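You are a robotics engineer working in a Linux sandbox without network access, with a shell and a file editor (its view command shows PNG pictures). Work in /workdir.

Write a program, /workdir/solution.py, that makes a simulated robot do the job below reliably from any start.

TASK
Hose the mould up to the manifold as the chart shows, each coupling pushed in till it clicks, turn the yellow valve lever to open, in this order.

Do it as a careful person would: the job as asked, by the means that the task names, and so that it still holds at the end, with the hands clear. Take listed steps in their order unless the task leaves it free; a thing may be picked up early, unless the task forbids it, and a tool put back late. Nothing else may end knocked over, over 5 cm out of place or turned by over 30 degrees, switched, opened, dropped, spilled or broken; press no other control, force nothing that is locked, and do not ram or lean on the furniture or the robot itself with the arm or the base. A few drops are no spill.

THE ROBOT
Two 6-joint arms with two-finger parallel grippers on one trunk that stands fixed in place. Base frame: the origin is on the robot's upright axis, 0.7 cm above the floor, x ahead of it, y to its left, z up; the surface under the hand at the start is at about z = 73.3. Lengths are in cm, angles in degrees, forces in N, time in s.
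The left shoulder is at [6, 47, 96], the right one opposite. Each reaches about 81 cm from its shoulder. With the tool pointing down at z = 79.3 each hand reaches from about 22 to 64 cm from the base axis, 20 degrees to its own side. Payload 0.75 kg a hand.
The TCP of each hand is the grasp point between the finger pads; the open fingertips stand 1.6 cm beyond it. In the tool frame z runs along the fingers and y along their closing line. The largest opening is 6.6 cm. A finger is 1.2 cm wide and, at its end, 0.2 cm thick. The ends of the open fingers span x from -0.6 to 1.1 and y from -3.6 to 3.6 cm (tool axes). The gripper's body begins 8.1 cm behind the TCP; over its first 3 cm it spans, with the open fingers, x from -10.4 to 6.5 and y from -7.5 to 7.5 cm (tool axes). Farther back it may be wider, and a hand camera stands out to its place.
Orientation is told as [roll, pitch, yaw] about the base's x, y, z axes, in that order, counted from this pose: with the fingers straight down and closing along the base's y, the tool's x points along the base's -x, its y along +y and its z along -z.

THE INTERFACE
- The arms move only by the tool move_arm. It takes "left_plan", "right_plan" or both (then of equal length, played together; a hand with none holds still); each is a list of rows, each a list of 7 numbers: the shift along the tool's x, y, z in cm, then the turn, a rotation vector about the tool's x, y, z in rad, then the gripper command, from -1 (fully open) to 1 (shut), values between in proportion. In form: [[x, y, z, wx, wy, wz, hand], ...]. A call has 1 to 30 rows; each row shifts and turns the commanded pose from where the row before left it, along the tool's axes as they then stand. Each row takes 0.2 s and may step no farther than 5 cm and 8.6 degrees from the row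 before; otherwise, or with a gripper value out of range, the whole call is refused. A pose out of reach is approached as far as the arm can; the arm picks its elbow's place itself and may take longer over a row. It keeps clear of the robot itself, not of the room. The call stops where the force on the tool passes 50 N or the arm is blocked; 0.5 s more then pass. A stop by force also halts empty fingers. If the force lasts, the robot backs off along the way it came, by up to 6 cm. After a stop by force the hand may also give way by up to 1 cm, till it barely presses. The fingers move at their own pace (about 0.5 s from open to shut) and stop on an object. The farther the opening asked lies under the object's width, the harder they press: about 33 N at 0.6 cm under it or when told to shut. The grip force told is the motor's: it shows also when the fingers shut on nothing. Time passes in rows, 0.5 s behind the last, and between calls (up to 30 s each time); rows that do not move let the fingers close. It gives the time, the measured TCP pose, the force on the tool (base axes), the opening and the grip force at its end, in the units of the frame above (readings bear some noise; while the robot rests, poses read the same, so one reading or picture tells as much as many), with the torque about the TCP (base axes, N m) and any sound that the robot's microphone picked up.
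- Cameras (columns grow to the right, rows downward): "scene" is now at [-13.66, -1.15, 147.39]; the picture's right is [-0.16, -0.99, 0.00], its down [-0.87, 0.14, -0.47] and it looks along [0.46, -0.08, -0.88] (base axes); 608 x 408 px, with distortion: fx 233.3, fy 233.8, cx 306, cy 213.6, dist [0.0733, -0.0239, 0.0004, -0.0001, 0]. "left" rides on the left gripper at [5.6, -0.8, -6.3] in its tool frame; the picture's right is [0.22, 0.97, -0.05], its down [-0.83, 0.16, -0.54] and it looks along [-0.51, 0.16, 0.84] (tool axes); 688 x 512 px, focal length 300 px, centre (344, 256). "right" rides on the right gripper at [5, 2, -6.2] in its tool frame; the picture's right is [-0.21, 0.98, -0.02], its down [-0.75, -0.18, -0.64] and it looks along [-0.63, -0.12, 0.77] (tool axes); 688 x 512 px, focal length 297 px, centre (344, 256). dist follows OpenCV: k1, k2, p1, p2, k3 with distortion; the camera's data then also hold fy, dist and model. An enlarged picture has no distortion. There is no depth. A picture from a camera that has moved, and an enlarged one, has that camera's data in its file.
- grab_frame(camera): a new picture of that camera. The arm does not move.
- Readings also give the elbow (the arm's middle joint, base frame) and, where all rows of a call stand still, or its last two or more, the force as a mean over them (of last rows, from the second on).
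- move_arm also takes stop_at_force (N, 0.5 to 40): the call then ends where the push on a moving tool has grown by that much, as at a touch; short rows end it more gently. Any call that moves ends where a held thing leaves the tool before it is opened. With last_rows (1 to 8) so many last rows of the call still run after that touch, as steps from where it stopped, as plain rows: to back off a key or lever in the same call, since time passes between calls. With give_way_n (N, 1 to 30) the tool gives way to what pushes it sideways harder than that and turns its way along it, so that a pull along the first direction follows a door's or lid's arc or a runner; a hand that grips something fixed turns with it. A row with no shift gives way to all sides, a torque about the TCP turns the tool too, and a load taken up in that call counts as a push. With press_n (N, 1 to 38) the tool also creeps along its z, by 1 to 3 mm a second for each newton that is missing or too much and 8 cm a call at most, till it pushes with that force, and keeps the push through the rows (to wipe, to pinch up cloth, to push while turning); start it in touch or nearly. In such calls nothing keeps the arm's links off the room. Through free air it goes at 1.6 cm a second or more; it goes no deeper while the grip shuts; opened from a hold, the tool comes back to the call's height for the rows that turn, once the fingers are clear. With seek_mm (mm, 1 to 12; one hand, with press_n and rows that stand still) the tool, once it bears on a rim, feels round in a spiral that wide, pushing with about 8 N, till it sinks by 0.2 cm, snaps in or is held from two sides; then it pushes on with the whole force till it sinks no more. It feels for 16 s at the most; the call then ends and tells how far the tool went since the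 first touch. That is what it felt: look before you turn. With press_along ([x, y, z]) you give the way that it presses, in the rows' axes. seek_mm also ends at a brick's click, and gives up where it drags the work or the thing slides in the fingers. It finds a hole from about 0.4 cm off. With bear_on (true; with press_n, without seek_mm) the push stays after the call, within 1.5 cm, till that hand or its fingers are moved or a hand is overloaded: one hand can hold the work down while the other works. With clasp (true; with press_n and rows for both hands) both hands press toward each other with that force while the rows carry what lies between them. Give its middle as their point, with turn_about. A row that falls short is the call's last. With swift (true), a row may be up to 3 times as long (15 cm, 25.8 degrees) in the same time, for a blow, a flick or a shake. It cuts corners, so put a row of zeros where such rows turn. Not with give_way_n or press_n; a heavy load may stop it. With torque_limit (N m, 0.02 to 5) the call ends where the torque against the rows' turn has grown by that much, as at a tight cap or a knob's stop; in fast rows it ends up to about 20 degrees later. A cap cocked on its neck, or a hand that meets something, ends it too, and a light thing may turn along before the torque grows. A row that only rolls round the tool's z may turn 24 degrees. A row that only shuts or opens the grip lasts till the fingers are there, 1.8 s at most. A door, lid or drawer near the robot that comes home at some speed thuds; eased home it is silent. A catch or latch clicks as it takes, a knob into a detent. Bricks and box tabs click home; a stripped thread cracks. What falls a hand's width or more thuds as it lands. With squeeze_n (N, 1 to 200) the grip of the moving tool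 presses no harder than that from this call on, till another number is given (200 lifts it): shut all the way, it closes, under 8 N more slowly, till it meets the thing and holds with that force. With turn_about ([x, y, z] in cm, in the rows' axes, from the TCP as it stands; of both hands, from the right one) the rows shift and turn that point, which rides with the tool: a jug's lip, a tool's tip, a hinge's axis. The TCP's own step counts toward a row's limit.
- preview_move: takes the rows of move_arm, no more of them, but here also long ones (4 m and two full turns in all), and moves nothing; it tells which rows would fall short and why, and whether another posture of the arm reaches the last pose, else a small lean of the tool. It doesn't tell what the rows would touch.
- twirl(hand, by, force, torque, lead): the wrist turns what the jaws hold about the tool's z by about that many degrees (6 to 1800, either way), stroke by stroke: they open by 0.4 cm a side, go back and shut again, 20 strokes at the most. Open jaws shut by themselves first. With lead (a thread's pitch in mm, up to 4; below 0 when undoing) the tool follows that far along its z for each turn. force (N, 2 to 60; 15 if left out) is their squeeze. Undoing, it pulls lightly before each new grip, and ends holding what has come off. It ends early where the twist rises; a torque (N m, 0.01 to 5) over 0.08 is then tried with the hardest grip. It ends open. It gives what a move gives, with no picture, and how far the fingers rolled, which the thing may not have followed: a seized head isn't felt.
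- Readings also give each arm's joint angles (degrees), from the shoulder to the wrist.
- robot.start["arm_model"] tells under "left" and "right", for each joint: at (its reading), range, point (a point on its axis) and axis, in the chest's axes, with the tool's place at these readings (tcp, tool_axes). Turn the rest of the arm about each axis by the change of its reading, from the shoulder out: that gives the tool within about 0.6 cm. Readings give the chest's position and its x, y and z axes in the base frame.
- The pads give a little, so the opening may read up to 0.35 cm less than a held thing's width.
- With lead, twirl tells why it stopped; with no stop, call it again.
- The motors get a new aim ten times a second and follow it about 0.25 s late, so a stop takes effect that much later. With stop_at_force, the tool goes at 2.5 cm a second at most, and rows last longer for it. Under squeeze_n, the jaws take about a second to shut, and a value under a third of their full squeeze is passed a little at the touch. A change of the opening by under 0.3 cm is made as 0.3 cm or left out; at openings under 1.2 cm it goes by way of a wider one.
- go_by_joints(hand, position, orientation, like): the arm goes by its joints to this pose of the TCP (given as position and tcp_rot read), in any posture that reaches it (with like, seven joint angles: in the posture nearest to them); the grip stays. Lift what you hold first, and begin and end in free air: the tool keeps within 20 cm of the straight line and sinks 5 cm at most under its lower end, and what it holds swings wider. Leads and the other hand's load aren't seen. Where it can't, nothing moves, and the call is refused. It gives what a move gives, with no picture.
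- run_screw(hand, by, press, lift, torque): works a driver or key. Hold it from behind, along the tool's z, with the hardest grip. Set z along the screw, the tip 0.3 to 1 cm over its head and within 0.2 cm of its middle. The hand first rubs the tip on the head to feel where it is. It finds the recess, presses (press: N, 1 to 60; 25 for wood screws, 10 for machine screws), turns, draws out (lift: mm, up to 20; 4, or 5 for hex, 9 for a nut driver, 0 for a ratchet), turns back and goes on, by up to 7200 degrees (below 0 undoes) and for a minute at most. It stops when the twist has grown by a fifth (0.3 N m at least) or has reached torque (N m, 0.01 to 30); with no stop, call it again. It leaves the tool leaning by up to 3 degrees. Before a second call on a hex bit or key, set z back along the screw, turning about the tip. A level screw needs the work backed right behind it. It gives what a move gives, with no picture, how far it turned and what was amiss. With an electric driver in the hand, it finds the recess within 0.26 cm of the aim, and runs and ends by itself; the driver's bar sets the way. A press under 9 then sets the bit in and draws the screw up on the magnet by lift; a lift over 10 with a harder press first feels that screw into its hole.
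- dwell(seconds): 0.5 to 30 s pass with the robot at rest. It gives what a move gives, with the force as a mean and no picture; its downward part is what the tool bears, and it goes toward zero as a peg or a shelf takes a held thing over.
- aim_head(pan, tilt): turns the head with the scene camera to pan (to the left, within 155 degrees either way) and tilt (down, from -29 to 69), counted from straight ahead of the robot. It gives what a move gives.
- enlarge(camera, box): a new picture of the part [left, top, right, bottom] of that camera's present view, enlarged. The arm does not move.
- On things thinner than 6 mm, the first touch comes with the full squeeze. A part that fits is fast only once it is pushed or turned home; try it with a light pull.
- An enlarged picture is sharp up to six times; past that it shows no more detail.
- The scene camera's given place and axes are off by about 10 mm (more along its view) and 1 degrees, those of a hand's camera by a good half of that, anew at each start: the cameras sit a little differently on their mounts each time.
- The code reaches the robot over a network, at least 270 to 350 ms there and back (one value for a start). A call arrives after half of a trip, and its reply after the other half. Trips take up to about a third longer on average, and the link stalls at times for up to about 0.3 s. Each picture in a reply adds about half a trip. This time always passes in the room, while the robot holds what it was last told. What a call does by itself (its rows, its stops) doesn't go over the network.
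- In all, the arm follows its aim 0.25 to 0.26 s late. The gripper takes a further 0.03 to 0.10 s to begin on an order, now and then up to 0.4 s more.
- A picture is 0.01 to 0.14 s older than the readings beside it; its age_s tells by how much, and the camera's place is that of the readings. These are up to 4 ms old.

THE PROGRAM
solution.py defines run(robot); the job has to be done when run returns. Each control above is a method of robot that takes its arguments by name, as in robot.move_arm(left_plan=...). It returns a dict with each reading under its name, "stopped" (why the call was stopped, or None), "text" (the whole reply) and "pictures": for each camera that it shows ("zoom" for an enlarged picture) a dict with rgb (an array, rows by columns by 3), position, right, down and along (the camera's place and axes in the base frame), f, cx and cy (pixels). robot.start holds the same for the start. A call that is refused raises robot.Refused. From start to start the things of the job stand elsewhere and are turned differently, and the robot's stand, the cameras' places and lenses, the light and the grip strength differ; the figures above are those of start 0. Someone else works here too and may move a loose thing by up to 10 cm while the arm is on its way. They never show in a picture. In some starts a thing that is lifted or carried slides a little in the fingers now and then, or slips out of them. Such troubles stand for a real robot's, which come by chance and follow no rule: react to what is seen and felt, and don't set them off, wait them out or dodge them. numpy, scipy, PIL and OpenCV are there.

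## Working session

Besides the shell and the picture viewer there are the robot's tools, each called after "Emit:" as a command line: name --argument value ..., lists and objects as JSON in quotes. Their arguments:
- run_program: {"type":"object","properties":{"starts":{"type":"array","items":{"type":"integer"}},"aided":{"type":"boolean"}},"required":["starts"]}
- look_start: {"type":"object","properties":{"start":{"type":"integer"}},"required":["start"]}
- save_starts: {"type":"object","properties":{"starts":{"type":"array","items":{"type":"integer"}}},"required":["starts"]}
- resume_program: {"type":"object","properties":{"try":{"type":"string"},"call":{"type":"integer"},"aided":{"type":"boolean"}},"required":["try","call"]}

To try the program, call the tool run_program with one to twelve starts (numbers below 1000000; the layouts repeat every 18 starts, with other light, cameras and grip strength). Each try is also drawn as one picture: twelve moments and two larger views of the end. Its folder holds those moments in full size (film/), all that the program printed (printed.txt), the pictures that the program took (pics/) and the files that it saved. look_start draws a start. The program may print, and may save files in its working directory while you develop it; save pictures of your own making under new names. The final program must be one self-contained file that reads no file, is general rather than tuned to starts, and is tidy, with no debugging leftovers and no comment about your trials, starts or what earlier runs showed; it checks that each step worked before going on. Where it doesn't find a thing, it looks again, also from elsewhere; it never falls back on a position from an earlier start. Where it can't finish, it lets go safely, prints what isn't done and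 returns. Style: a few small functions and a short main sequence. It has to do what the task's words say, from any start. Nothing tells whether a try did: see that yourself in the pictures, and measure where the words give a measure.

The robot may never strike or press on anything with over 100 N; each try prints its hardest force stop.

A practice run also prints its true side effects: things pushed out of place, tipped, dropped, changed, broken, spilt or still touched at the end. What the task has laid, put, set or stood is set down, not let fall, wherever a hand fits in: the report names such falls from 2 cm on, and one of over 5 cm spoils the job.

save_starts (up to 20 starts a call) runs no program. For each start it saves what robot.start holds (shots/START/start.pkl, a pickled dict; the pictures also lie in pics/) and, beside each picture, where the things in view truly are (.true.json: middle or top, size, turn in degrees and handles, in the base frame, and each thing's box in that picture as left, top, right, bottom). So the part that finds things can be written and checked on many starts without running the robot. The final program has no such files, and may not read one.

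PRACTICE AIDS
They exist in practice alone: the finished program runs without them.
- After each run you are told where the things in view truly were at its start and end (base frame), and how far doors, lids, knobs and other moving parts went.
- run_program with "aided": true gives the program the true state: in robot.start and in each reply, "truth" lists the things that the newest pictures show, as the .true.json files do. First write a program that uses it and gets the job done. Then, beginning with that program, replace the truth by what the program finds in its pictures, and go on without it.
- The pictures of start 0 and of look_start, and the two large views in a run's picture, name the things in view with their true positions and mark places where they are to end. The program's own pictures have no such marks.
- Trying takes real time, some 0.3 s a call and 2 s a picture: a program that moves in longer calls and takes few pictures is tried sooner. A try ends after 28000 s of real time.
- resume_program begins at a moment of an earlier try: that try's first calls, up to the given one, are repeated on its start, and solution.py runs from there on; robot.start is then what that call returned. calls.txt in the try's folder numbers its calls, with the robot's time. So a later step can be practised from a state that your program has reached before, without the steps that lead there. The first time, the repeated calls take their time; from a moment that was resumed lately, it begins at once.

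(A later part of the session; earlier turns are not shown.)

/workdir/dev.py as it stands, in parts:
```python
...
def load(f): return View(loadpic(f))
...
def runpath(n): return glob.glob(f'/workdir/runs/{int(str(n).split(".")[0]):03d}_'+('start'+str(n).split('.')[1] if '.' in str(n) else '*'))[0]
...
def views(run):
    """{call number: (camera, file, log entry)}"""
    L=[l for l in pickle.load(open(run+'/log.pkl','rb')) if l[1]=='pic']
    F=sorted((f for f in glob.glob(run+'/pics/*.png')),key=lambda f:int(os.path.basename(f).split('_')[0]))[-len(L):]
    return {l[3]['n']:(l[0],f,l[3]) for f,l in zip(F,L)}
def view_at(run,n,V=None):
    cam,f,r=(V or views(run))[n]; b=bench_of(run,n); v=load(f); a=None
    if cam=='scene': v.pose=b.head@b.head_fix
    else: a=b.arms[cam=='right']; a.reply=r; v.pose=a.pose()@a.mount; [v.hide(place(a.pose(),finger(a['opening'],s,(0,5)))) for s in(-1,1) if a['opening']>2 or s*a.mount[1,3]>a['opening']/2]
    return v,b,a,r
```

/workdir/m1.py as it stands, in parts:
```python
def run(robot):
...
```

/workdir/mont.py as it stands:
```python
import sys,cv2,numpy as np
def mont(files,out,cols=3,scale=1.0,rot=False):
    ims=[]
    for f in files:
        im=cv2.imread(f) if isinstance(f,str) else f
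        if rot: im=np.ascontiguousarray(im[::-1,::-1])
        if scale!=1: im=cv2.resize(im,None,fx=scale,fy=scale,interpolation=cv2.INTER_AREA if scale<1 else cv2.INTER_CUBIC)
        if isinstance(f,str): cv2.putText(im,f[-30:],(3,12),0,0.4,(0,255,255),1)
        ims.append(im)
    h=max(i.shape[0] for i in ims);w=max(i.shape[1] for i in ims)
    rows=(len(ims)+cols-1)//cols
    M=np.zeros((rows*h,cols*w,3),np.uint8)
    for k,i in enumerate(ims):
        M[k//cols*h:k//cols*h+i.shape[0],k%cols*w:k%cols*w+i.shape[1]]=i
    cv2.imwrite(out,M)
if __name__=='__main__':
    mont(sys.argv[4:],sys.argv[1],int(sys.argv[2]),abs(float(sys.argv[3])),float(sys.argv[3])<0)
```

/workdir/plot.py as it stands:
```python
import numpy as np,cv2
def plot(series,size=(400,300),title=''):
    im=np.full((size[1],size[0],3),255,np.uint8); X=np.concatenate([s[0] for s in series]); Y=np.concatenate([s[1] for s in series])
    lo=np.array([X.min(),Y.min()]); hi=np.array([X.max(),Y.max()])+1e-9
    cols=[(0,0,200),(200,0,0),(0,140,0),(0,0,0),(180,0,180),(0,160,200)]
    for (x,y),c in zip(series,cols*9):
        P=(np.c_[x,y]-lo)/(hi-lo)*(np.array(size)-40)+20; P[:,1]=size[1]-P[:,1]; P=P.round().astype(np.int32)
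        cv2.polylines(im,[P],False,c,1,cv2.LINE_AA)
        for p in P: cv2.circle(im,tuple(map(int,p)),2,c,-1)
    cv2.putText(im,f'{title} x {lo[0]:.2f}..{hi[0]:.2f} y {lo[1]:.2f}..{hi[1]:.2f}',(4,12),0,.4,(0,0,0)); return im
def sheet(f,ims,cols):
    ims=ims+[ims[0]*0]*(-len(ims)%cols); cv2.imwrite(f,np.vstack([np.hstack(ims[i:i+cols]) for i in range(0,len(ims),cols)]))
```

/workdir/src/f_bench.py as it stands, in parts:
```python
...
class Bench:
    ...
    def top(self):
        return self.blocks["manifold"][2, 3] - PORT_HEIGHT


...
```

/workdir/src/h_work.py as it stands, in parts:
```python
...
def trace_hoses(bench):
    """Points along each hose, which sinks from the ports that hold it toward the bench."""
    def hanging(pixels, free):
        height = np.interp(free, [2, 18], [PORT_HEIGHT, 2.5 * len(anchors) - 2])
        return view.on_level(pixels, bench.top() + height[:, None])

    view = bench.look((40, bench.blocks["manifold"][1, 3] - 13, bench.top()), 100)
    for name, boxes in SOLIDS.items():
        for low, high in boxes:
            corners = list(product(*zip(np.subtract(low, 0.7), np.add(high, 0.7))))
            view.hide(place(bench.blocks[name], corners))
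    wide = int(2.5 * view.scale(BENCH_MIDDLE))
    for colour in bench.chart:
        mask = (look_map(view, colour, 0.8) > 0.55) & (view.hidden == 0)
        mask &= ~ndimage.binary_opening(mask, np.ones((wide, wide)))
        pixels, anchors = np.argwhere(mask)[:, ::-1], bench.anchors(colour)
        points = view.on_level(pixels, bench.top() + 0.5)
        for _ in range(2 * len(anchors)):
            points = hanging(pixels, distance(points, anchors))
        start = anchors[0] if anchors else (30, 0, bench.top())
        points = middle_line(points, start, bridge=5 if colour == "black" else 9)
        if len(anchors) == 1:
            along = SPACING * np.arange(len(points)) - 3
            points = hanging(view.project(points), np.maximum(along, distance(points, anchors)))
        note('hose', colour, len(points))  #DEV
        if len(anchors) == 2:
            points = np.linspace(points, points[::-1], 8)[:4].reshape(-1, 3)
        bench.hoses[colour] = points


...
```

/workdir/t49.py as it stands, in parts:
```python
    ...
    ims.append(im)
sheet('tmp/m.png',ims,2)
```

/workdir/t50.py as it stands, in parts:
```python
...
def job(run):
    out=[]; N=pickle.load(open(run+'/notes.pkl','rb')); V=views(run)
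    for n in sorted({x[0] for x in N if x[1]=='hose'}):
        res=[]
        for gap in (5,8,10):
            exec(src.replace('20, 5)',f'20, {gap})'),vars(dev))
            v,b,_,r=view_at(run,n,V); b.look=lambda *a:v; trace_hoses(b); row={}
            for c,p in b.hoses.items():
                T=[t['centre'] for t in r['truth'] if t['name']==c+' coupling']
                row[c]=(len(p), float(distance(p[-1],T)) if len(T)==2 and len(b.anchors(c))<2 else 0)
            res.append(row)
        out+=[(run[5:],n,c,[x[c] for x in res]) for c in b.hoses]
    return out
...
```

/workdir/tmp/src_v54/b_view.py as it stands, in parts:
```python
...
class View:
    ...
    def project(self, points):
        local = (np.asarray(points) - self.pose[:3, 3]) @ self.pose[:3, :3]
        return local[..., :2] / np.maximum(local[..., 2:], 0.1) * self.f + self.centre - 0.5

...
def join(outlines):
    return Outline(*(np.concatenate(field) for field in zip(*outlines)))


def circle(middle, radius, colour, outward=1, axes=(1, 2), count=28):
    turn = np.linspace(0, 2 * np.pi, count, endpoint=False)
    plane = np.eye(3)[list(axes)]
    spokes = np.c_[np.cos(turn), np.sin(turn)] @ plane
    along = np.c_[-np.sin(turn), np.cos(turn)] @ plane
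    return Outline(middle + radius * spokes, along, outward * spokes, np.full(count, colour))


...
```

Emit:
run_program --starts '[198,199,200,201,202,203,210,211,212,214,215,230]' --aided true

```text
start 198: the program ran to its end; ended at 746 s after 408 calls; force stops 0; side effects: none; picture: runs/058_start198/film.png
truly, at the start (base frame, cm): black hose middle [26.9, 6.2, 73.8]; black coupling middle [27.6, 19.0, 74.2], turned -29.0 degrees; black coupling middle [40.2, 7.7, 74.2], turned -61.0 degrees; red hose middle [38.6, -11.4, 73.8]; red coupling middle [49.0, -1.3, 74.2], turned -97.0 degrees; red coupling middle [50.9, -21.9, 74.2], turned -89.0 degrees; blue hose middle [31.9, -35.3, 73.8]; blue coupling middle [41.1, -28.0, 74.2], turned -96.0 degrees; blue coupling middle [43.8, -44.0, 74.2], turned -104.0 degrees; yellow valve lever middle [54.1, 10.2, 83.3], turned to 0.0 degrees (shut 0.0, open 90.0); steel mould middle [63.0, -14.8, 78.6], turned -66.0 degrees
truly, at the end (base frame, cm): black hose middle [45.6, -22.7, 77.1]; black coupling middle [53.8, -15.8, 78.9], turned -67.0 degrees; black coupling middle [56.1, -21.0, 78.8], turned -65.0 degrees; red hose middle [48.6, -8.6, 79.4]; red coupling middle [49.6, 11.6, 78.9], turned -82.0 degrees; red coupling middle [58.4, -26.0, 79.0], turned -68.0 degrees; blue hose middle [40.8, -4.8, 77.5]; blue coupling middle [51.5, -10.7, 78.9], turned 114.0 degrees; blue coupling middle [50.1, 5.3, 78.8], turned 96.0 degrees; yellow valve lever middle [59.0, 6.1, 83.3], turned to 90.0 degrees (shut 0.0, open 90.0)
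truly, parts that move: yellow valve lever turns from 0 (shut) to 90 (open) degrees: 0 at the start, 0 to 90 on the way, 90 at the end

start 199: the program ran to its end; ended at 819 s after 441 calls; force stops 0; side effects: none; picture: runs/058_start199/film.png
truly, at the start (base frame, cm): black hose middle [37.2, 20.6, 73.8]; black coupling middle [48.3, 25.5, 74.1], turned -87.0 degrees; black coupling middle [46.8, 16.0, 74.1], turned -84.0 degrees; red hose middle [32.4, -0.2, 73.7]; red coupling middle [44.7, 10.3, 74.1], turned -102.0 degrees; red coupling middle [39.9, -17.9, 74.1], turned -126.0 degrees; blue hose middle [35.5, -17.0, 74.0]; blue coupling middle [43.1, -23.7, 74.1], turned -179.0 degrees; blue coupling middle [33.7, -30.8, 74.1], turned -164.0 degrees; yellow valve lever middle [55.3, 10.6, 83.2], turned to 0.0 degrees (shut 0.0, open 90.0); steel mould middle [60.8, -14.6, 78.5], turned -90.0 degrees
truly, at the end (base frame, cm): black hose middle [41.8, -14.7, 76.8]; black coupling middle [51.9, -11.8, 78.8], turned -90.0 degrees; black coupling middle [52.0, -17.5, 78.8], turned -89.0 degrees; red hose middle [43.4, -5.6, 78.2]; red coupling middle [50.9, 12.3, 78.8], turned -86.0 degrees; red coupling middle [52.1, -23.0, 78.8], turned -90.0 degrees; blue hose middle [41.0, -0.5, 76.7]; blue coupling middle [51.2, 6.0, 78.8], turned -88.0 degrees; blue coupling middle [51.9, -6.3, 78.8], turned -89.0 degrees; yellow valve lever middle [60.0, 6.3, 83.2], turned to 90.0 degrees (shut 0.0, open 90.0)
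truly, parts that move: yellow valve lever turns from 0 (shut) to 90 (open) degrees: 0 at the start, 0 to 90 on the way, 90 at the end
Port 2: the coupling has slid in the fingers.

start 200: the program ran to its end; ended at 585 s after 335 calls; force stops 0; side effects: none; picture: runs/058_start200/film.png
truly, at the start (base frame, cm): black hose middle [36.5, 12.3, 75.1]; black coupling middle [43.1, 22.6, 75.4], turned -58.0 degrees; black coupling middle [48.3, 11.3, 75.4], turned -67.0 degrees; red hose middle [25.0, -6.8, 75.0]; red coupling middle [39.3, 5.3, 75.4], turned -79.0 degrees; red coupling middle [31.5, -22.8, 75.4], turned -115.0 degrees; blue hose middle [32.4, -47.2, 75.1]; blue coupling middle [35.8, -35.2, 75.4], turned -52.0 degrees; blue coupling middle [45.2, -45.2, 75.4], turned -48.0 degrees; yellow valve lever middle [53.0, 0.2, 84.5], turned to 0.0 degrees (shut 0.0, open 90.0); steel mould middle [59.0, -26.0, 79.8], turned -99.0 degrees
truly, at the end (base frame, cm): black hose middle [40.2, -23.1, 78.2]; black coupling middle [50.7, -21.8, 80.1], turned -100.0 degrees; black coupling middle [49.8, -27.4, 80.1], turned -98.0 degrees; red hose middle [40.7, -14.7, 79.5]; red coupling middle [48.8, 2.3, 80.1], turned -92.0 degrees; red coupling middle [49.0, -32.9, 80.1], turned -100.0 degrees; blue hose middle [39.6, -10.2, 77.8]; blue coupling middle [48.4, -4.0, 80.1], turned -93.0 degrees; blue coupling middle [51.6, -16.3, 80.1], turned -99.0 degrees; yellow valve lever middle [57.2, -4.5, 84.5], turned to 90.0 degrees (shut 0.0, open 90.0); red tape gun middle [45.2, 74.7, 77.4], turned 2.0 degrees
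truly, parts that move: yellow valve lever turns from 0 (shut) to 90 (open) degrees: 0 at the start, 0 to 90 on the way, 90 at the end

start 201: the program ran to its end; ended at 1239 s after 642 calls; force stops 0; side effects: none; picture: runs/058_start201/film.png
truly, at the start (base frame, cm): black hose middle [28.5, 33.6, 73.7]; black coupling middle [36.4, 26.2, 74.1], turned -156.0 degrees; black coupling middle [31.8, 23.6, 74.1], turned -137.0 degrees; red hose middle [25.4, -1.6, 73.7]; red coupling middle [33.9, 7.5, 74.1], turned -99.0 degrees; red coupling middle [38.6, -4.8, 74.1], turned -53.0 degrees; blue hose middle [26.8, -23.6, 73.7]; blue coupling middle [35.9, -23.3, 74.1], turned -130.0 degrees; blue coupling middle [37.9, -28.5, 74.1], turned -87.0 degrees; yellow valve lever middle [51.6, 15.5, 83.2], turned to 0.0 degrees (shut 0.0, open 90.0); steel mould middle [57.0, -9.2, 78.5], turned -79.0 degrees
truly, at the end (base frame, cm): black hose middle [38.6, -13.3, 76.5]; black coupling middle [47.8, -8.2, 78.8], turned -79.0 degrees; black coupling middle [48.9, -13.7, 78.8], turned -78.0 degrees; red hose middle [42.2, -1.1, 78.4]; red coupling middle [47.5, 17.8, 78.8], turned -94.0 degrees; red coupling middle [50.0, -19.2, 78.8], turned -80.0 degrees; blue hose middle [27.4, 14.0, 75.8]; blue coupling middle [46.5, 11.6, 78.8], turned -98.0 degrees; yellow valve lever middle [51.6, 15.5, 83.2], turned to 0.0 degrees (shut 0.0, open 90.0)
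truly, parts that move: yellow valve lever turns from 0 (shut) to 90 (open) degrees: 0 at the start, 0 to 0 on the way, 0 at the end
the valve has to stay shut while a port is empty

start 202: the program ran to its end; ended at 742 s after 417 calls; force stops 0; side effects: none; picture: runs/058_start202/film.png
truly, at the start (base frame, cm): black hose middle [31.3, 11.1, 74.6]; black coupling middle [42.6, 17.0, 74.9], turned -88.0 degrees; black coupling middle [40.1, 2.1, 74.9], turned -110.0 degrees; red hose middle [30.7, -18.3, 74.5]; red coupling middle [41.3, -5.2, 74.9], turned -73.0 degrees; red coupling middle [42.2, -25.7, 74.9], turned -67.0 degrees; blue hose middle [27.8, -25.3, 74.8]; blue coupling middle [40.3, -20.1, 74.9], turned -98.0 degrees; blue coupling middle [36.0, -35.5, 74.9], turned -108.0 degrees; yellow valve lever middle [52.6, 3.2, 84.0], turned to 0.0 degrees (shut 0.0, open 90.0); steel mould middle [56.8, -22.1, 79.3], turned -77.0 degrees
truly, at the end (base frame, cm): black hose middle [38.3, -26.6, 77.9]; black coupling middle [47.6, -21.4, 79.6], turned -78.0 degrees; black coupling middle [48.9, -26.9, 79.6], turned -76.0 degrees; red hose middle [42.2, -14.5, 80.2]; red coupling middle [48.2, 4.7, 79.6], turned -83.0 degrees; red coupling middle [50.2, -32.2, 79.7], turned -78.0 degrees; blue hose middle [37.5, -11.1, 79.6]; blue coupling middle [46.2, -15.9, 79.5], turned 105.0 degrees; blue coupling middle [48.7, -1.6, 79.6], turned -85.0 degrees; yellow valve lever middle [57.4, -0.9, 84.0], turned to 90.0 degrees (shut 0.0, open 90.0); red tape gun middle [35.1, 76.1, 76.9], turned 9.0 degrees
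truly, parts that move: yellow valve lever turns from 0 (shut) to 90 (open) degrees: 0 at the start, 0 to 90 on the way, 90 at the end
Port RETURN: the coupling has slid in the fingers.

start 203: the program ran to its end; ended at 649 s after 385 calls; force stops 0; side effects: none; picture: runs/058_start203/film.png
truly, at the start (base frame, cm): black hose middle [31.5, 29.1, 74.6]; black coupling middle [43.7, 31.3, 74.9], turned -108.0 degrees; black coupling middle [37.5, 18.0, 74.9], turned -125.0 degrees; red hose middle [26.5, -11.0, 74.5]; red coupling middle [34.6, 4.1, 74.9], turned -67.0 degrees; red coupling middle [40.1, -19.9, 74.9], turned -80.0 degrees; blue hose middle [33.3, -27.3, 74.9]; blue coupling middle [43.9, -26.3, 75.0], turned -124.0 degrees; blue coupling middle [43.2, -34.4, 74.9], turned -96.0 degrees; yellow valve lever middle [46.5, 6.8, 84.0], turned to 0.0 degrees (shut 0.0, open 90.0); steel mould middle [62.3, -11.4, 79.3], turned -55.0 degrees
truly, at the end (base frame, cm): black hose middle [46.7, -22.4, 77.6]; black coupling middle [53.5, -14.2, 79.6], turned -56.0 degrees; black coupling middle [56.6, -18.9, 79.6], turned -55.0 degrees; red hose middle [45.1, -9.7, 79.4]; red coupling middle [42.1, 8.6, 79.6], turned -87.0 degrees; red coupling middle [59.8, -23.3, 79.6], turned -57.0 degrees; blue hose middle [37.2, -7.8, 77.3]; blue coupling middle [50.2, -9.6, 79.6], turned 125.0 degrees; blue coupling middle [42.2, 2.2, 79.6], turned -88.0 degrees; yellow valve lever middle [51.0, 2.4, 84.0], turned to 90.0 degrees (shut 0.0, open 90.0); red tape gun middle [33.8, 80.7, 76.9], turned 5.0 degrees
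truly, parts that move: yellow valve lever turns from 0 (shut) to 90 (open) degrees: 0 at the start, 0 to 90 on the way, 90 at the end

start 210: the program ran to its end; ended at 662 s after 370 calls; force stops 0; side effects: none; picture: runs/058_start210/film.png
truly, at the start (base frame, cm): black hose middle [42.2, 17.7, 75.4]; black coupling middle [51.1, 21.1, 75.8], turned -99.0 degrees; black coupling middle [53.5, 17.3, 75.8], turned -71.0 degrees; red hose middle [27.3, -9.8, 75.4]; red coupling middle [39.2, 2.8, 75.8], turned -82.0 degrees; red coupling middle [37.5, -22.5, 75.8], turned -96.0 degrees; blue hose middle [31.7, -22.8, 75.7]; blue coupling middle [41.7, -15.8, 75.8], turned -87.0 degrees; blue coupling middle [43.0, -26.4, 75.8], turned -74.0 degrees; yellow valve lever middle [54.0, 3.2, 84.8], turned to 0.0 degrees (shut 0.0, open 90.0); steel mould middle [56.9, -23.5, 80.2], turned -115.0 degrees
truly, at the end (base frame, cm): black hose middle [39.6, -15.7, 78.5]; black coupling middle [50.1, -17.3, 80.4], turned -116.0 degrees; black coupling middle [47.7, -22.4, 80.4], turned -114.0 degrees; red hose middle [38.5, -8.7, 79.1]; red coupling middle [50.0, 5.6, 80.4], turned -96.0 degrees; red coupling middle [45.3, -27.4, 80.5], turned -115.0 degrees; blue hose middle [42.4, -3.9, 78.5]; blue coupling middle [52.4, -12.2, 80.4], turned -116.0 degrees; blue coupling middle [49.2, -0.7, 80.5], turned -96.0 degrees; yellow valve lever middle [57.9, -1.7, 84.8], turned to 90.0 degrees (shut 0.0, open 90.0)
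truly, parts that move: yellow valve lever turns from 0 (shut) to 90 (open) degrees: 0 at the start, 0 to 90 on the way, 90 at the end

start 211: the program ran to its end; ended at 1037 s after 574 calls; force stops 5, the hardest at 50 N; side effects: wt blue hose is still touched; picture: runs/058_start211/film.png
truly, at the start (base frame, cm): black hose middle [30.4, 10.6, 74.3]; black coupling middle [40.0, 17.3, 74.7], turned -79.0 degrees; black coupling middle [41.4, 7.6, 74.7], turned -80.0 degrees; red hose middle [25.6, -14.2, 74.3]; red coupling middle [37.5, -6.9, 74.7], turned -112.0 degrees; red coupling middle [35.9, -26.6, 74.7], turned -99.0 degrees; blue hose middle [25.2, -39.5, 74.3]; blue coupling middle [38.5, -36.4, 74.7], turned -101.0 degrees; blue coupling middle [32.9, -46.3, 74.7], turned -88.0 degrees; yellow valve lever middle [50.2, -0.1, 83.7], turned to 0.0 degrees (shut 0.0, open 90.0); steel mould middle [51.8, -23.7, 79.1], turned -63.0 degrees
truly, at the end (base frame, cm): black hose middle [34.5, -31.6, 77.2]; black coupling middle [42.6, -25.2, 79.3], turned -65.0 degrees; black coupling middle [45.2, -30.2, 79.3], turned -62.0 degrees; red hose middle [40.9, -17.5, 80.4]; red coupling middle [45.9, 1.8, 79.3], turned -88.0 degrees; blue hose middle [39.7, -16.3, 85.8]; blue coupling middle [40.2, -20.2, 79.4], turned -60.0 degrees; blue coupling middle [45.7, -4.6, 79.4], turned -88.0 degrees; yellow valve lever middle [50.2, -0.1, 83.7], turned to 0.0 degrees (shut 0.0, open 90.0); steel mould middle [51.8, -23.7, 79.1], turned -63.0 degrees; red tape gun middle [39.5, 74.1, 76.7], turned 4.0 degrees
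truly, parts that move: yellow valve lever turns from 0 (shut) to 90 (open) degrees: 0 at the start, 0 to 0 on the way, 0 at the end
Port 1: no hand can get at the blue hose.
the right hand is caught

start 212: the program ran to its end; ended at 675 s after 366 calls; force stops 0; side effects: none; picture: runs/058_start212/film.png
truly, at the start (base frame, cm): black hose middle [24.7, 27.0, 74.4]; black coupling middle [37.2, 24.9, 74.7], turned -121.0 degrees; black coupling middle [28.2, 16.1, 74.7], turned -132.0 degrees; red hose middle [29.8, 0.3, 74.3]; red coupling middle [38.8, 15.4, 74.7], turned -63.0 degrees; red coupling middle [41.5, -6.0, 74.7], turned -57.0 degrees; blue hose middle [28.1, -35.2, 74.4]; blue coupling middle [38.8, -34.7, 74.7], turned -129.0 degrees; blue coupling middle [36.7, -44.7, 74.7], turned -109.0 degrees; yellow valve lever middle [49.3, 8.0, 83.8], turned to 0.0 degrees (shut 0.0, open 90.0); steel mould middle [55.0, -17.0, 79.1], turned -103.0 degrees
truly, at the end (base frame, cm): black hose middle [36.4, -12.9, 77.5]; black coupling middle [47.0, -12.3, 79.4], turned -104.0 degrees; black coupling middle [45.7, -17.8, 79.4], turned -102.0 degrees; red hose middle [35.7, -5.8, 78.4]; red coupling middle [45.0, 10.1, 79.4], turned -91.0 degrees; red coupling middle [44.5, -23.2, 79.4], turned -103.0 degrees; blue hose middle [36.1, -1.6, 76.9]; blue coupling middle [44.8, 3.7, 79.4], turned -91.0 degrees; blue coupling middle [48.2, -6.9, 79.4], turned -102.0 degrees; yellow valve lever middle [53.7, 3.4, 83.8], turned to 90.0 degrees (shut 0.0, open 90.0)
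truly, parts that move: yellow valve lever turns from 0 (shut) to 90 (open) degrees: 0 at the start, 0 to 90 on the way, 90 at the end

start 214: the program ran to its end; ended at 944 s after 495 calls; force stops 0; side effects: none; picture: runs/058_start214/film.png
truly, at the start (base frame, cm): black hose middle [27.5, 9.9, 75.0]; black coupling middle [38.2, 16.3, 75.3], turned -77.0 degrees; black coupling middle [37.2, 7.2, 75.3], turned -70.0 degrees; red hose middle [31.1, -14.2, 74.9]; red coupling middle [39.3, -0.7, 75.3], turned -75.0 degrees; red coupling middle [44.9, -21.9, 75.3], turned -75.0 degrees; blue hose middle [31.3, -39.4, 75.0]; blue coupling middle [36.0, -27.6, 75.3], turned -53.0 degrees; blue coupling middle [40.7, -35.4, 75.3], turned -21.0 degrees; yellow valve lever middle [49.9, 4.7, 84.4], turned to 0.0 degrees (shut 0.0, open 90.0); steel mould middle [58.3, -20.1, 79.7], turned -105.0 degrees
truly, at the end (base frame, cm): black hose middle [39.9, -15.1, 78.2]; black coupling middle [50.5, -15.0, 80.0], turned -106.0 degrees; black coupling middle [49.0, -20.5, 80.0], turned -104.0 degrees; red hose middle [37.0, -9.4, 78.6]; red coupling middle [45.5, 6.2, 80.0], turned -85.0 degrees; red coupling middle [47.6, -25.8, 80.0], turned -105.0 degrees; blue hose middle [38.8, -6.2, 77.5]; blue coupling middle [45.9, -0.2, 80.0], turned -85.0 degrees; blue coupling middle [52.0, -9.7, 80.0], turned -104.0 degrees; yellow valve lever middle [54.8, 0.6, 84.4], turned to 90.0 degrees (shut 0.0, open 90.0); red tape gun middle [31.5, 77.3, 77.3], turned 10.0 degrees
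truly, parts that move: yellow valve lever turns from 0 (shut) to 90 (open) degrees: 0 at the start, 0 to 90 on the way, 90 at the end
Port 2: the black coupling is not where it was seen.
Port RETURN: the coupling did not click in port RETURN.

start 215: the program ran to its end; ended at 1054 s after 571 calls; force stops 0; side effects: none; picture: runs/058_start215/film.png
truly, at the start (base frame, cm): black hose middle [25.1, 21.0, 75.0]; black coupling middle [36.1, 21.2, 75.3], turned -112.0 degrees; black coupling middle [34.2, 17.1, 75.3], turned -84.0 degrees; red hose middle [34.0, -13.9, 74.9]; red coupling middle [39.5, 2.4, 75.3], turned -57.0 degrees; red coupling middle [47.9, -19.2, 75.3], turned -56.0 degrees; blue hose middle [33.1, -40.2, 75.0]; blue coupling middle [41.1, -32.3, 75.3], turned -77.0 degrees; blue coupling middle [44.3, -38.5, 75.3], turned -50.0 degrees; yellow valve lever middle [50.5, 8.9, 84.4], turned to 0.0 degrees (shut 0.0, open 90.0); steel mould middle [61.3, -13.2, 79.7], turned -118.0 degrees
truly, at the end (base frame, cm): black hose middle [44.3, -4.5, 78.2]; black coupling middle [54.7, -6.6, 80.0], turned -116.0 degrees; black coupling middle [52.1, -11.5, 80.0], turned -117.0 degrees; red hose middle [37.8, -1.3, 77.6]; red coupling middle [46.4, 11.2, 80.0], turned -95.0 degrees; red coupling middle [49.5, -16.5, 80.0], turned -117.0 degrees; blue hose middle [42.3, 0.2, 77.5]; blue coupling middle [45.7, 4.8, 80.0], turned -95.0 degrees; blue coupling middle [57.2, -1.6, 80.0], turned -115.0 degrees; yellow valve lever middle [54.5, 4.0, 84.4], turned to 90.0 degrees (shut 0.0, open 90.0)
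truly, parts that move: yellow valve lever turns from 0 (shut) to 90 (open) degrees: 0 at the start, 0 to 90 on the way, 90 at the end
Port 1: the coupling did not click in port 1.
Port 1: the coupling did not click in port 1.
Port 1: the coupling did not click in port 1.

start 230: the program ran to its end; ended at 718 s after 404 calls; force stops 0; side effects: none; picture: runs/058_start230/film.png
truly, at the start (base frame, cm): black hose middle [24.3, 26.7, 74.4]; black coupling middle [37.5, 24.9, 74.7], turned -115.0 degrees; black coupling middle [27.9, 16.5, 74.7], turned -124.0 degrees; red hose middle [29.8, 0.3, 74.3]; red coupling middle [38.8, 15.6, 74.7], turned -60.0 degrees; red coupling middle [41.4, -6.0, 74.7], turned -57.0 degrees; blue hose middle [27.9, -35.1, 74.4]; blue coupling middle [38.4, -34.7, 74.7], turned -132.0 degrees; blue coupling middle [36.7, -44.7, 74.7], turned -109.0 degrees; yellow valve lever middle [49.3, 8.0, 83.8], turned to 0.0 degrees (shut 0.0, open 90.0); steel mould middle [55.0, -17.0, 79.1], turned -103.0 degrees
truly, at the end (base frame, cm): black hose middle [36.6, -12.6, 77.1]; black coupling middle [47.0, -12.3, 79.4], turned -104.0 degrees; black coupling middle [45.7, -17.8, 79.4], turned -103.0 degrees; red hose middle [35.8, -5.7, 78.4]; red coupling middle [45.1, 10.1, 79.4], turned -92.0 degrees; red coupling middle [44.4, -23.2, 79.4], turned -103.0 degrees; blue hose middle [36.2, -1.5, 76.8]; blue coupling middle [44.8, 3.7, 79.4], turned -92.0 degrees; blue coupling middle [48.2, -6.9, 79.4], turned -101.0 degrees; yellow valve lever middle [53.7, 3.4, 83.8], turned to 90.0 degrees (shut 0.0, open 90.0)
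truly, parts that move: yellow valve lever turns from 0 (shut) to 90 (open) degrees: 0 at the start, 0 to 90 on the way, 90 at the end
```

```bash
cd /workdir && python su.py 058 | sed 's/@[0-9]* [1-4RETFLO]* [lr][01].[0-9] t[0-9]* F[1-3][0-9] |/./g' | cut -c1-700
```

```text
058_start198 @47 shift black r t28 | . . @139 shift red l t28 | . @193 shift blue r t16 | . @250 TUG blue r t22 op0.6 | . @301 TUG red r t22 op0.63 | . @356 lever [89, -2]
058_start199 @47 shift black l t28 | . @103 shift black l t28 | @123 2 r1.0 t16 runs13/5 FAIL has slid in the fingers | . . @245 shift blue r t22 | . . @334 TUG red r t22 op0.67 | . @387 lever [91, 0]
058_start200 @47 shift black l t28 | . . . @167 FLO r0.7 t10 runs7/3 F16 | . @241 TUG red r t-2 op0.59 | . @290 lever [87, 1]
058_start201 @47 shift black l t4 | . @100 shift black l t22 | . . @187 shift red r t4 | @207 shift blue r t28 | @227 FLO l1.0 t16 runs7/3 F16 | @269 shift red r t4 | @291 TUG blue l t28 op0.64 | @305 TUG blue l t28 op0.68 | @319 TUG blue l t22 op0.62 | @333 TUG blue l t28 op0.64 | @347 TUG blue l t28 op0.6 | @361 TUG blue l t22 op0.62 | @384 TUG blue l t28 op0.62 | @401 TUG red r t-2 op0.6 | . @449 TUG blue l t28 op0.08 | @467 TUG blue l t22 op0.0 | @485 TUG blue l t22 op0.0 | @527 TUG blue l t22 op0.0 | @544 TUG blue l t22 op0.0 | @562 TUG blue l t22 op0.0 | @580 TUG blue l t22 op0.0 | @622 TUG blue l t22 op0.0
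058_start202 . . @115 RET r0.5 t16 runs10/3 FAIL has slid in the fingers | . . . @266 TUG red r t10 op0.66 | @280 TUG red r t22 op0.66 | @294 TUG red r t-2 op0.63 | . @347 lever [87, 64, 0]
058_start203 @47 shift black l t22 | . . . . @213 shift red r t22 dn3 [0.1 0.2 0.5] | @237 TUG blue r t22 op0.61 | . . @324 lever [89, -2]
058_start210 @47 shift black l t28 | . @101 shift black l t28 | . . . @225 1 r0.4 t4 dn3 [-0. 0.2 0.4] F28 | @270 TUG red r t-2 op0.62 | . @322 lever [89, 1]
058_start211 @41 shift black l t28 | . . . . @206 TUG blue r t16 op0.21 | @223 TUG blue l t22 op0.61 | @237 shift red r t28 | @257 TUG blue r t22 op2.9 | @274 TUG blue r t4 op0.55 | @288 TUG blue l t22 op0.4 | @302 TUG blue r t22 op0.55 STOP | @346 TUG blue r t22 op0.66 | @363 TUG red r t22 op0.26 | . @415 TUG blue l t22 op0.0 | @432 TUG blue l t22 op0.0 | @449 ? FAIL can get at the blue hose | @480 TUG blue r t22 op0.58 | @497 TUG blue r t16 op0.63 | @514 TUG blue l t22 op0.0 | @529 1 r0.1 t22 F32 STOP STOP STOP STOP
058_start212 @47 shift black l t10 | . @100 shift black l t22 | . . @194 shift red r t10 | . . . @319 lever [89, 0]
058_start214 . @81 2 r0.2 t22 FAIL is not where it was seen | . @142 RET r0.4 t16 runs11/4 F24 FAIL not click in port RETURN | . . . @301 TUG red r t22 op0.66 | @315 TUG red r t28 op0.61 | @332 TUG red r t-2 op0.68 | @346 TUG red r t-2 op0.6 | . @396 lever [88, 3, 0]
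058_start215 @47 shift black l t28 | . @101 shift black l t28 dn3 [ 0.1 -0.1 0.4] | @126 TUG black r t22 op0.61 | @140 TUG black r t22 op0.64 | @154 TUG black l t28 op0.64 | @168 TUG black r t22 op0.61 | @182 TUG black r t28 op0.64 | @196 TUG black r t28 op0.64 | @210 TUG black r t28 op0.67 | . . @291 1 r1.0 t16 h11 F72 STOP FAIL did not click in port 1 | @338 ? F72 FAIL did not click in port 1 | @371 ? F72 FAIL did not click in port 1 | @404 ? F24 | . @459 TUG black r t10 op1.19 | . @511 lever [88, 0]
058_start230 @61 shift black l t10 | . @118 shift black l t22 | . . @212 shift red r t22 | . @270 1 r1.0 t16 h4 F24 | @311 4 r1.0 t16 h26 F20 | @346 lever [89, 0]
```

```bash
cd /workdir && rm -f tmp/m.png; cat > t51.py <<'EOF'
# t51.py run.start:from:to ... : the head view before each step with what was then done
from dev import *
from plot import sheet
ims=[]
for a in sys.argv[1:]:
    k,lo,hi=a.split(':'); run=runpath(k); N=pickle.load(open(run+'/notes.pkl','rb')); V=views(run)
    S=[x[0] for x in N if x[1]=='SNAP']
    for n,m in zip(S,S[1:]+[1e9]):
        if not int(lo)<=n<=int(hi) or not [x for x in N if x[1]=='hose' and n<x[0]<=m]: continue
        v,b,_,r=view_at(run,[x[0] for x in N if x[1]=='hose' and n<x[0]][0],V); G={x[1]:x for x in N if n<x[0]<=m}
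        im=cv2.resize(np.clip(v.rgb[...,::-1],0,255).astype(np.uint8),None,fx=1,fy=1); P=lambda p:tuple(int(x) for x in v.project(p[:3,3]))
        t=''
        if 'SHIFT' in G:
            s=G['SHIFT']; t=f'{s[3]} {s[2]} {s[4][0]}'
            cv2.arrowedLine(im,P(s[-2]),P(s[-1]),(0,255,0) if s[3]=='TUG' else (255,0,255),1); cv2.circle(im,P(s[6]),6,(0,255,255),1)
        if 'PLAN' in G: t+=' '+G['PLAN'][3]+' '+''.join(c for c,f in zip('UCF',G['PLAN'][-1]) if f)
        im=cv2.getRectSubPix(im,(330,215),tuple(map(float,v.project(np.array([36,b.blocks['manifold'][1,3]-11,b.top()])))))
        cv2.putText(im,f'{k[4:]}:{n} {t}',(3,14),0,.5,(0,255,255),1); ims.append(im)
sheet('tmp/m.png',ims,5)
EOF
python t51.py 058.201:187:401 058.211:130:363 058.211:529:530
```

```text
(no output)
```

View /workdir/tmp/m.png

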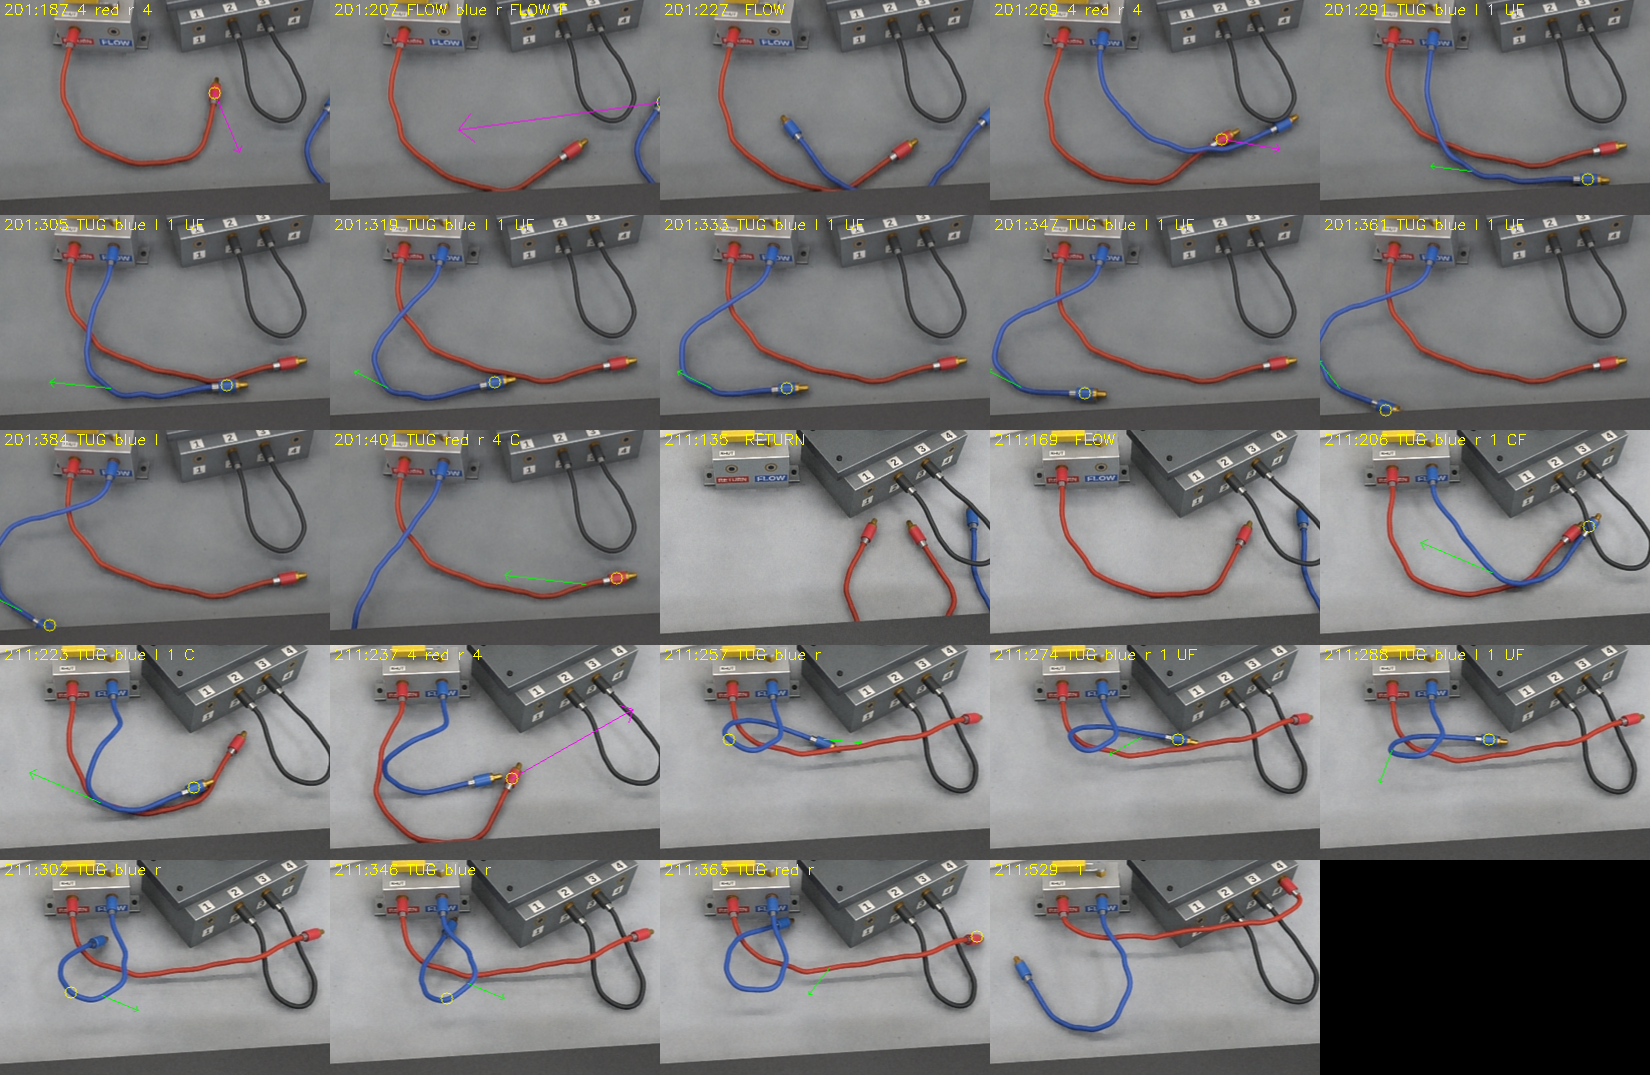

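```bash
cd /workdir && rm -f tmp/m.png; sed -i 's/np.array(\[36,b.blocks/np.array([float(os.environ.get("X",36)),b.blocks/' t51.py; X=42 python t51.py 058.215:101:224 056.197:102:181 058.214:301:360
```

```text
(no output)
```

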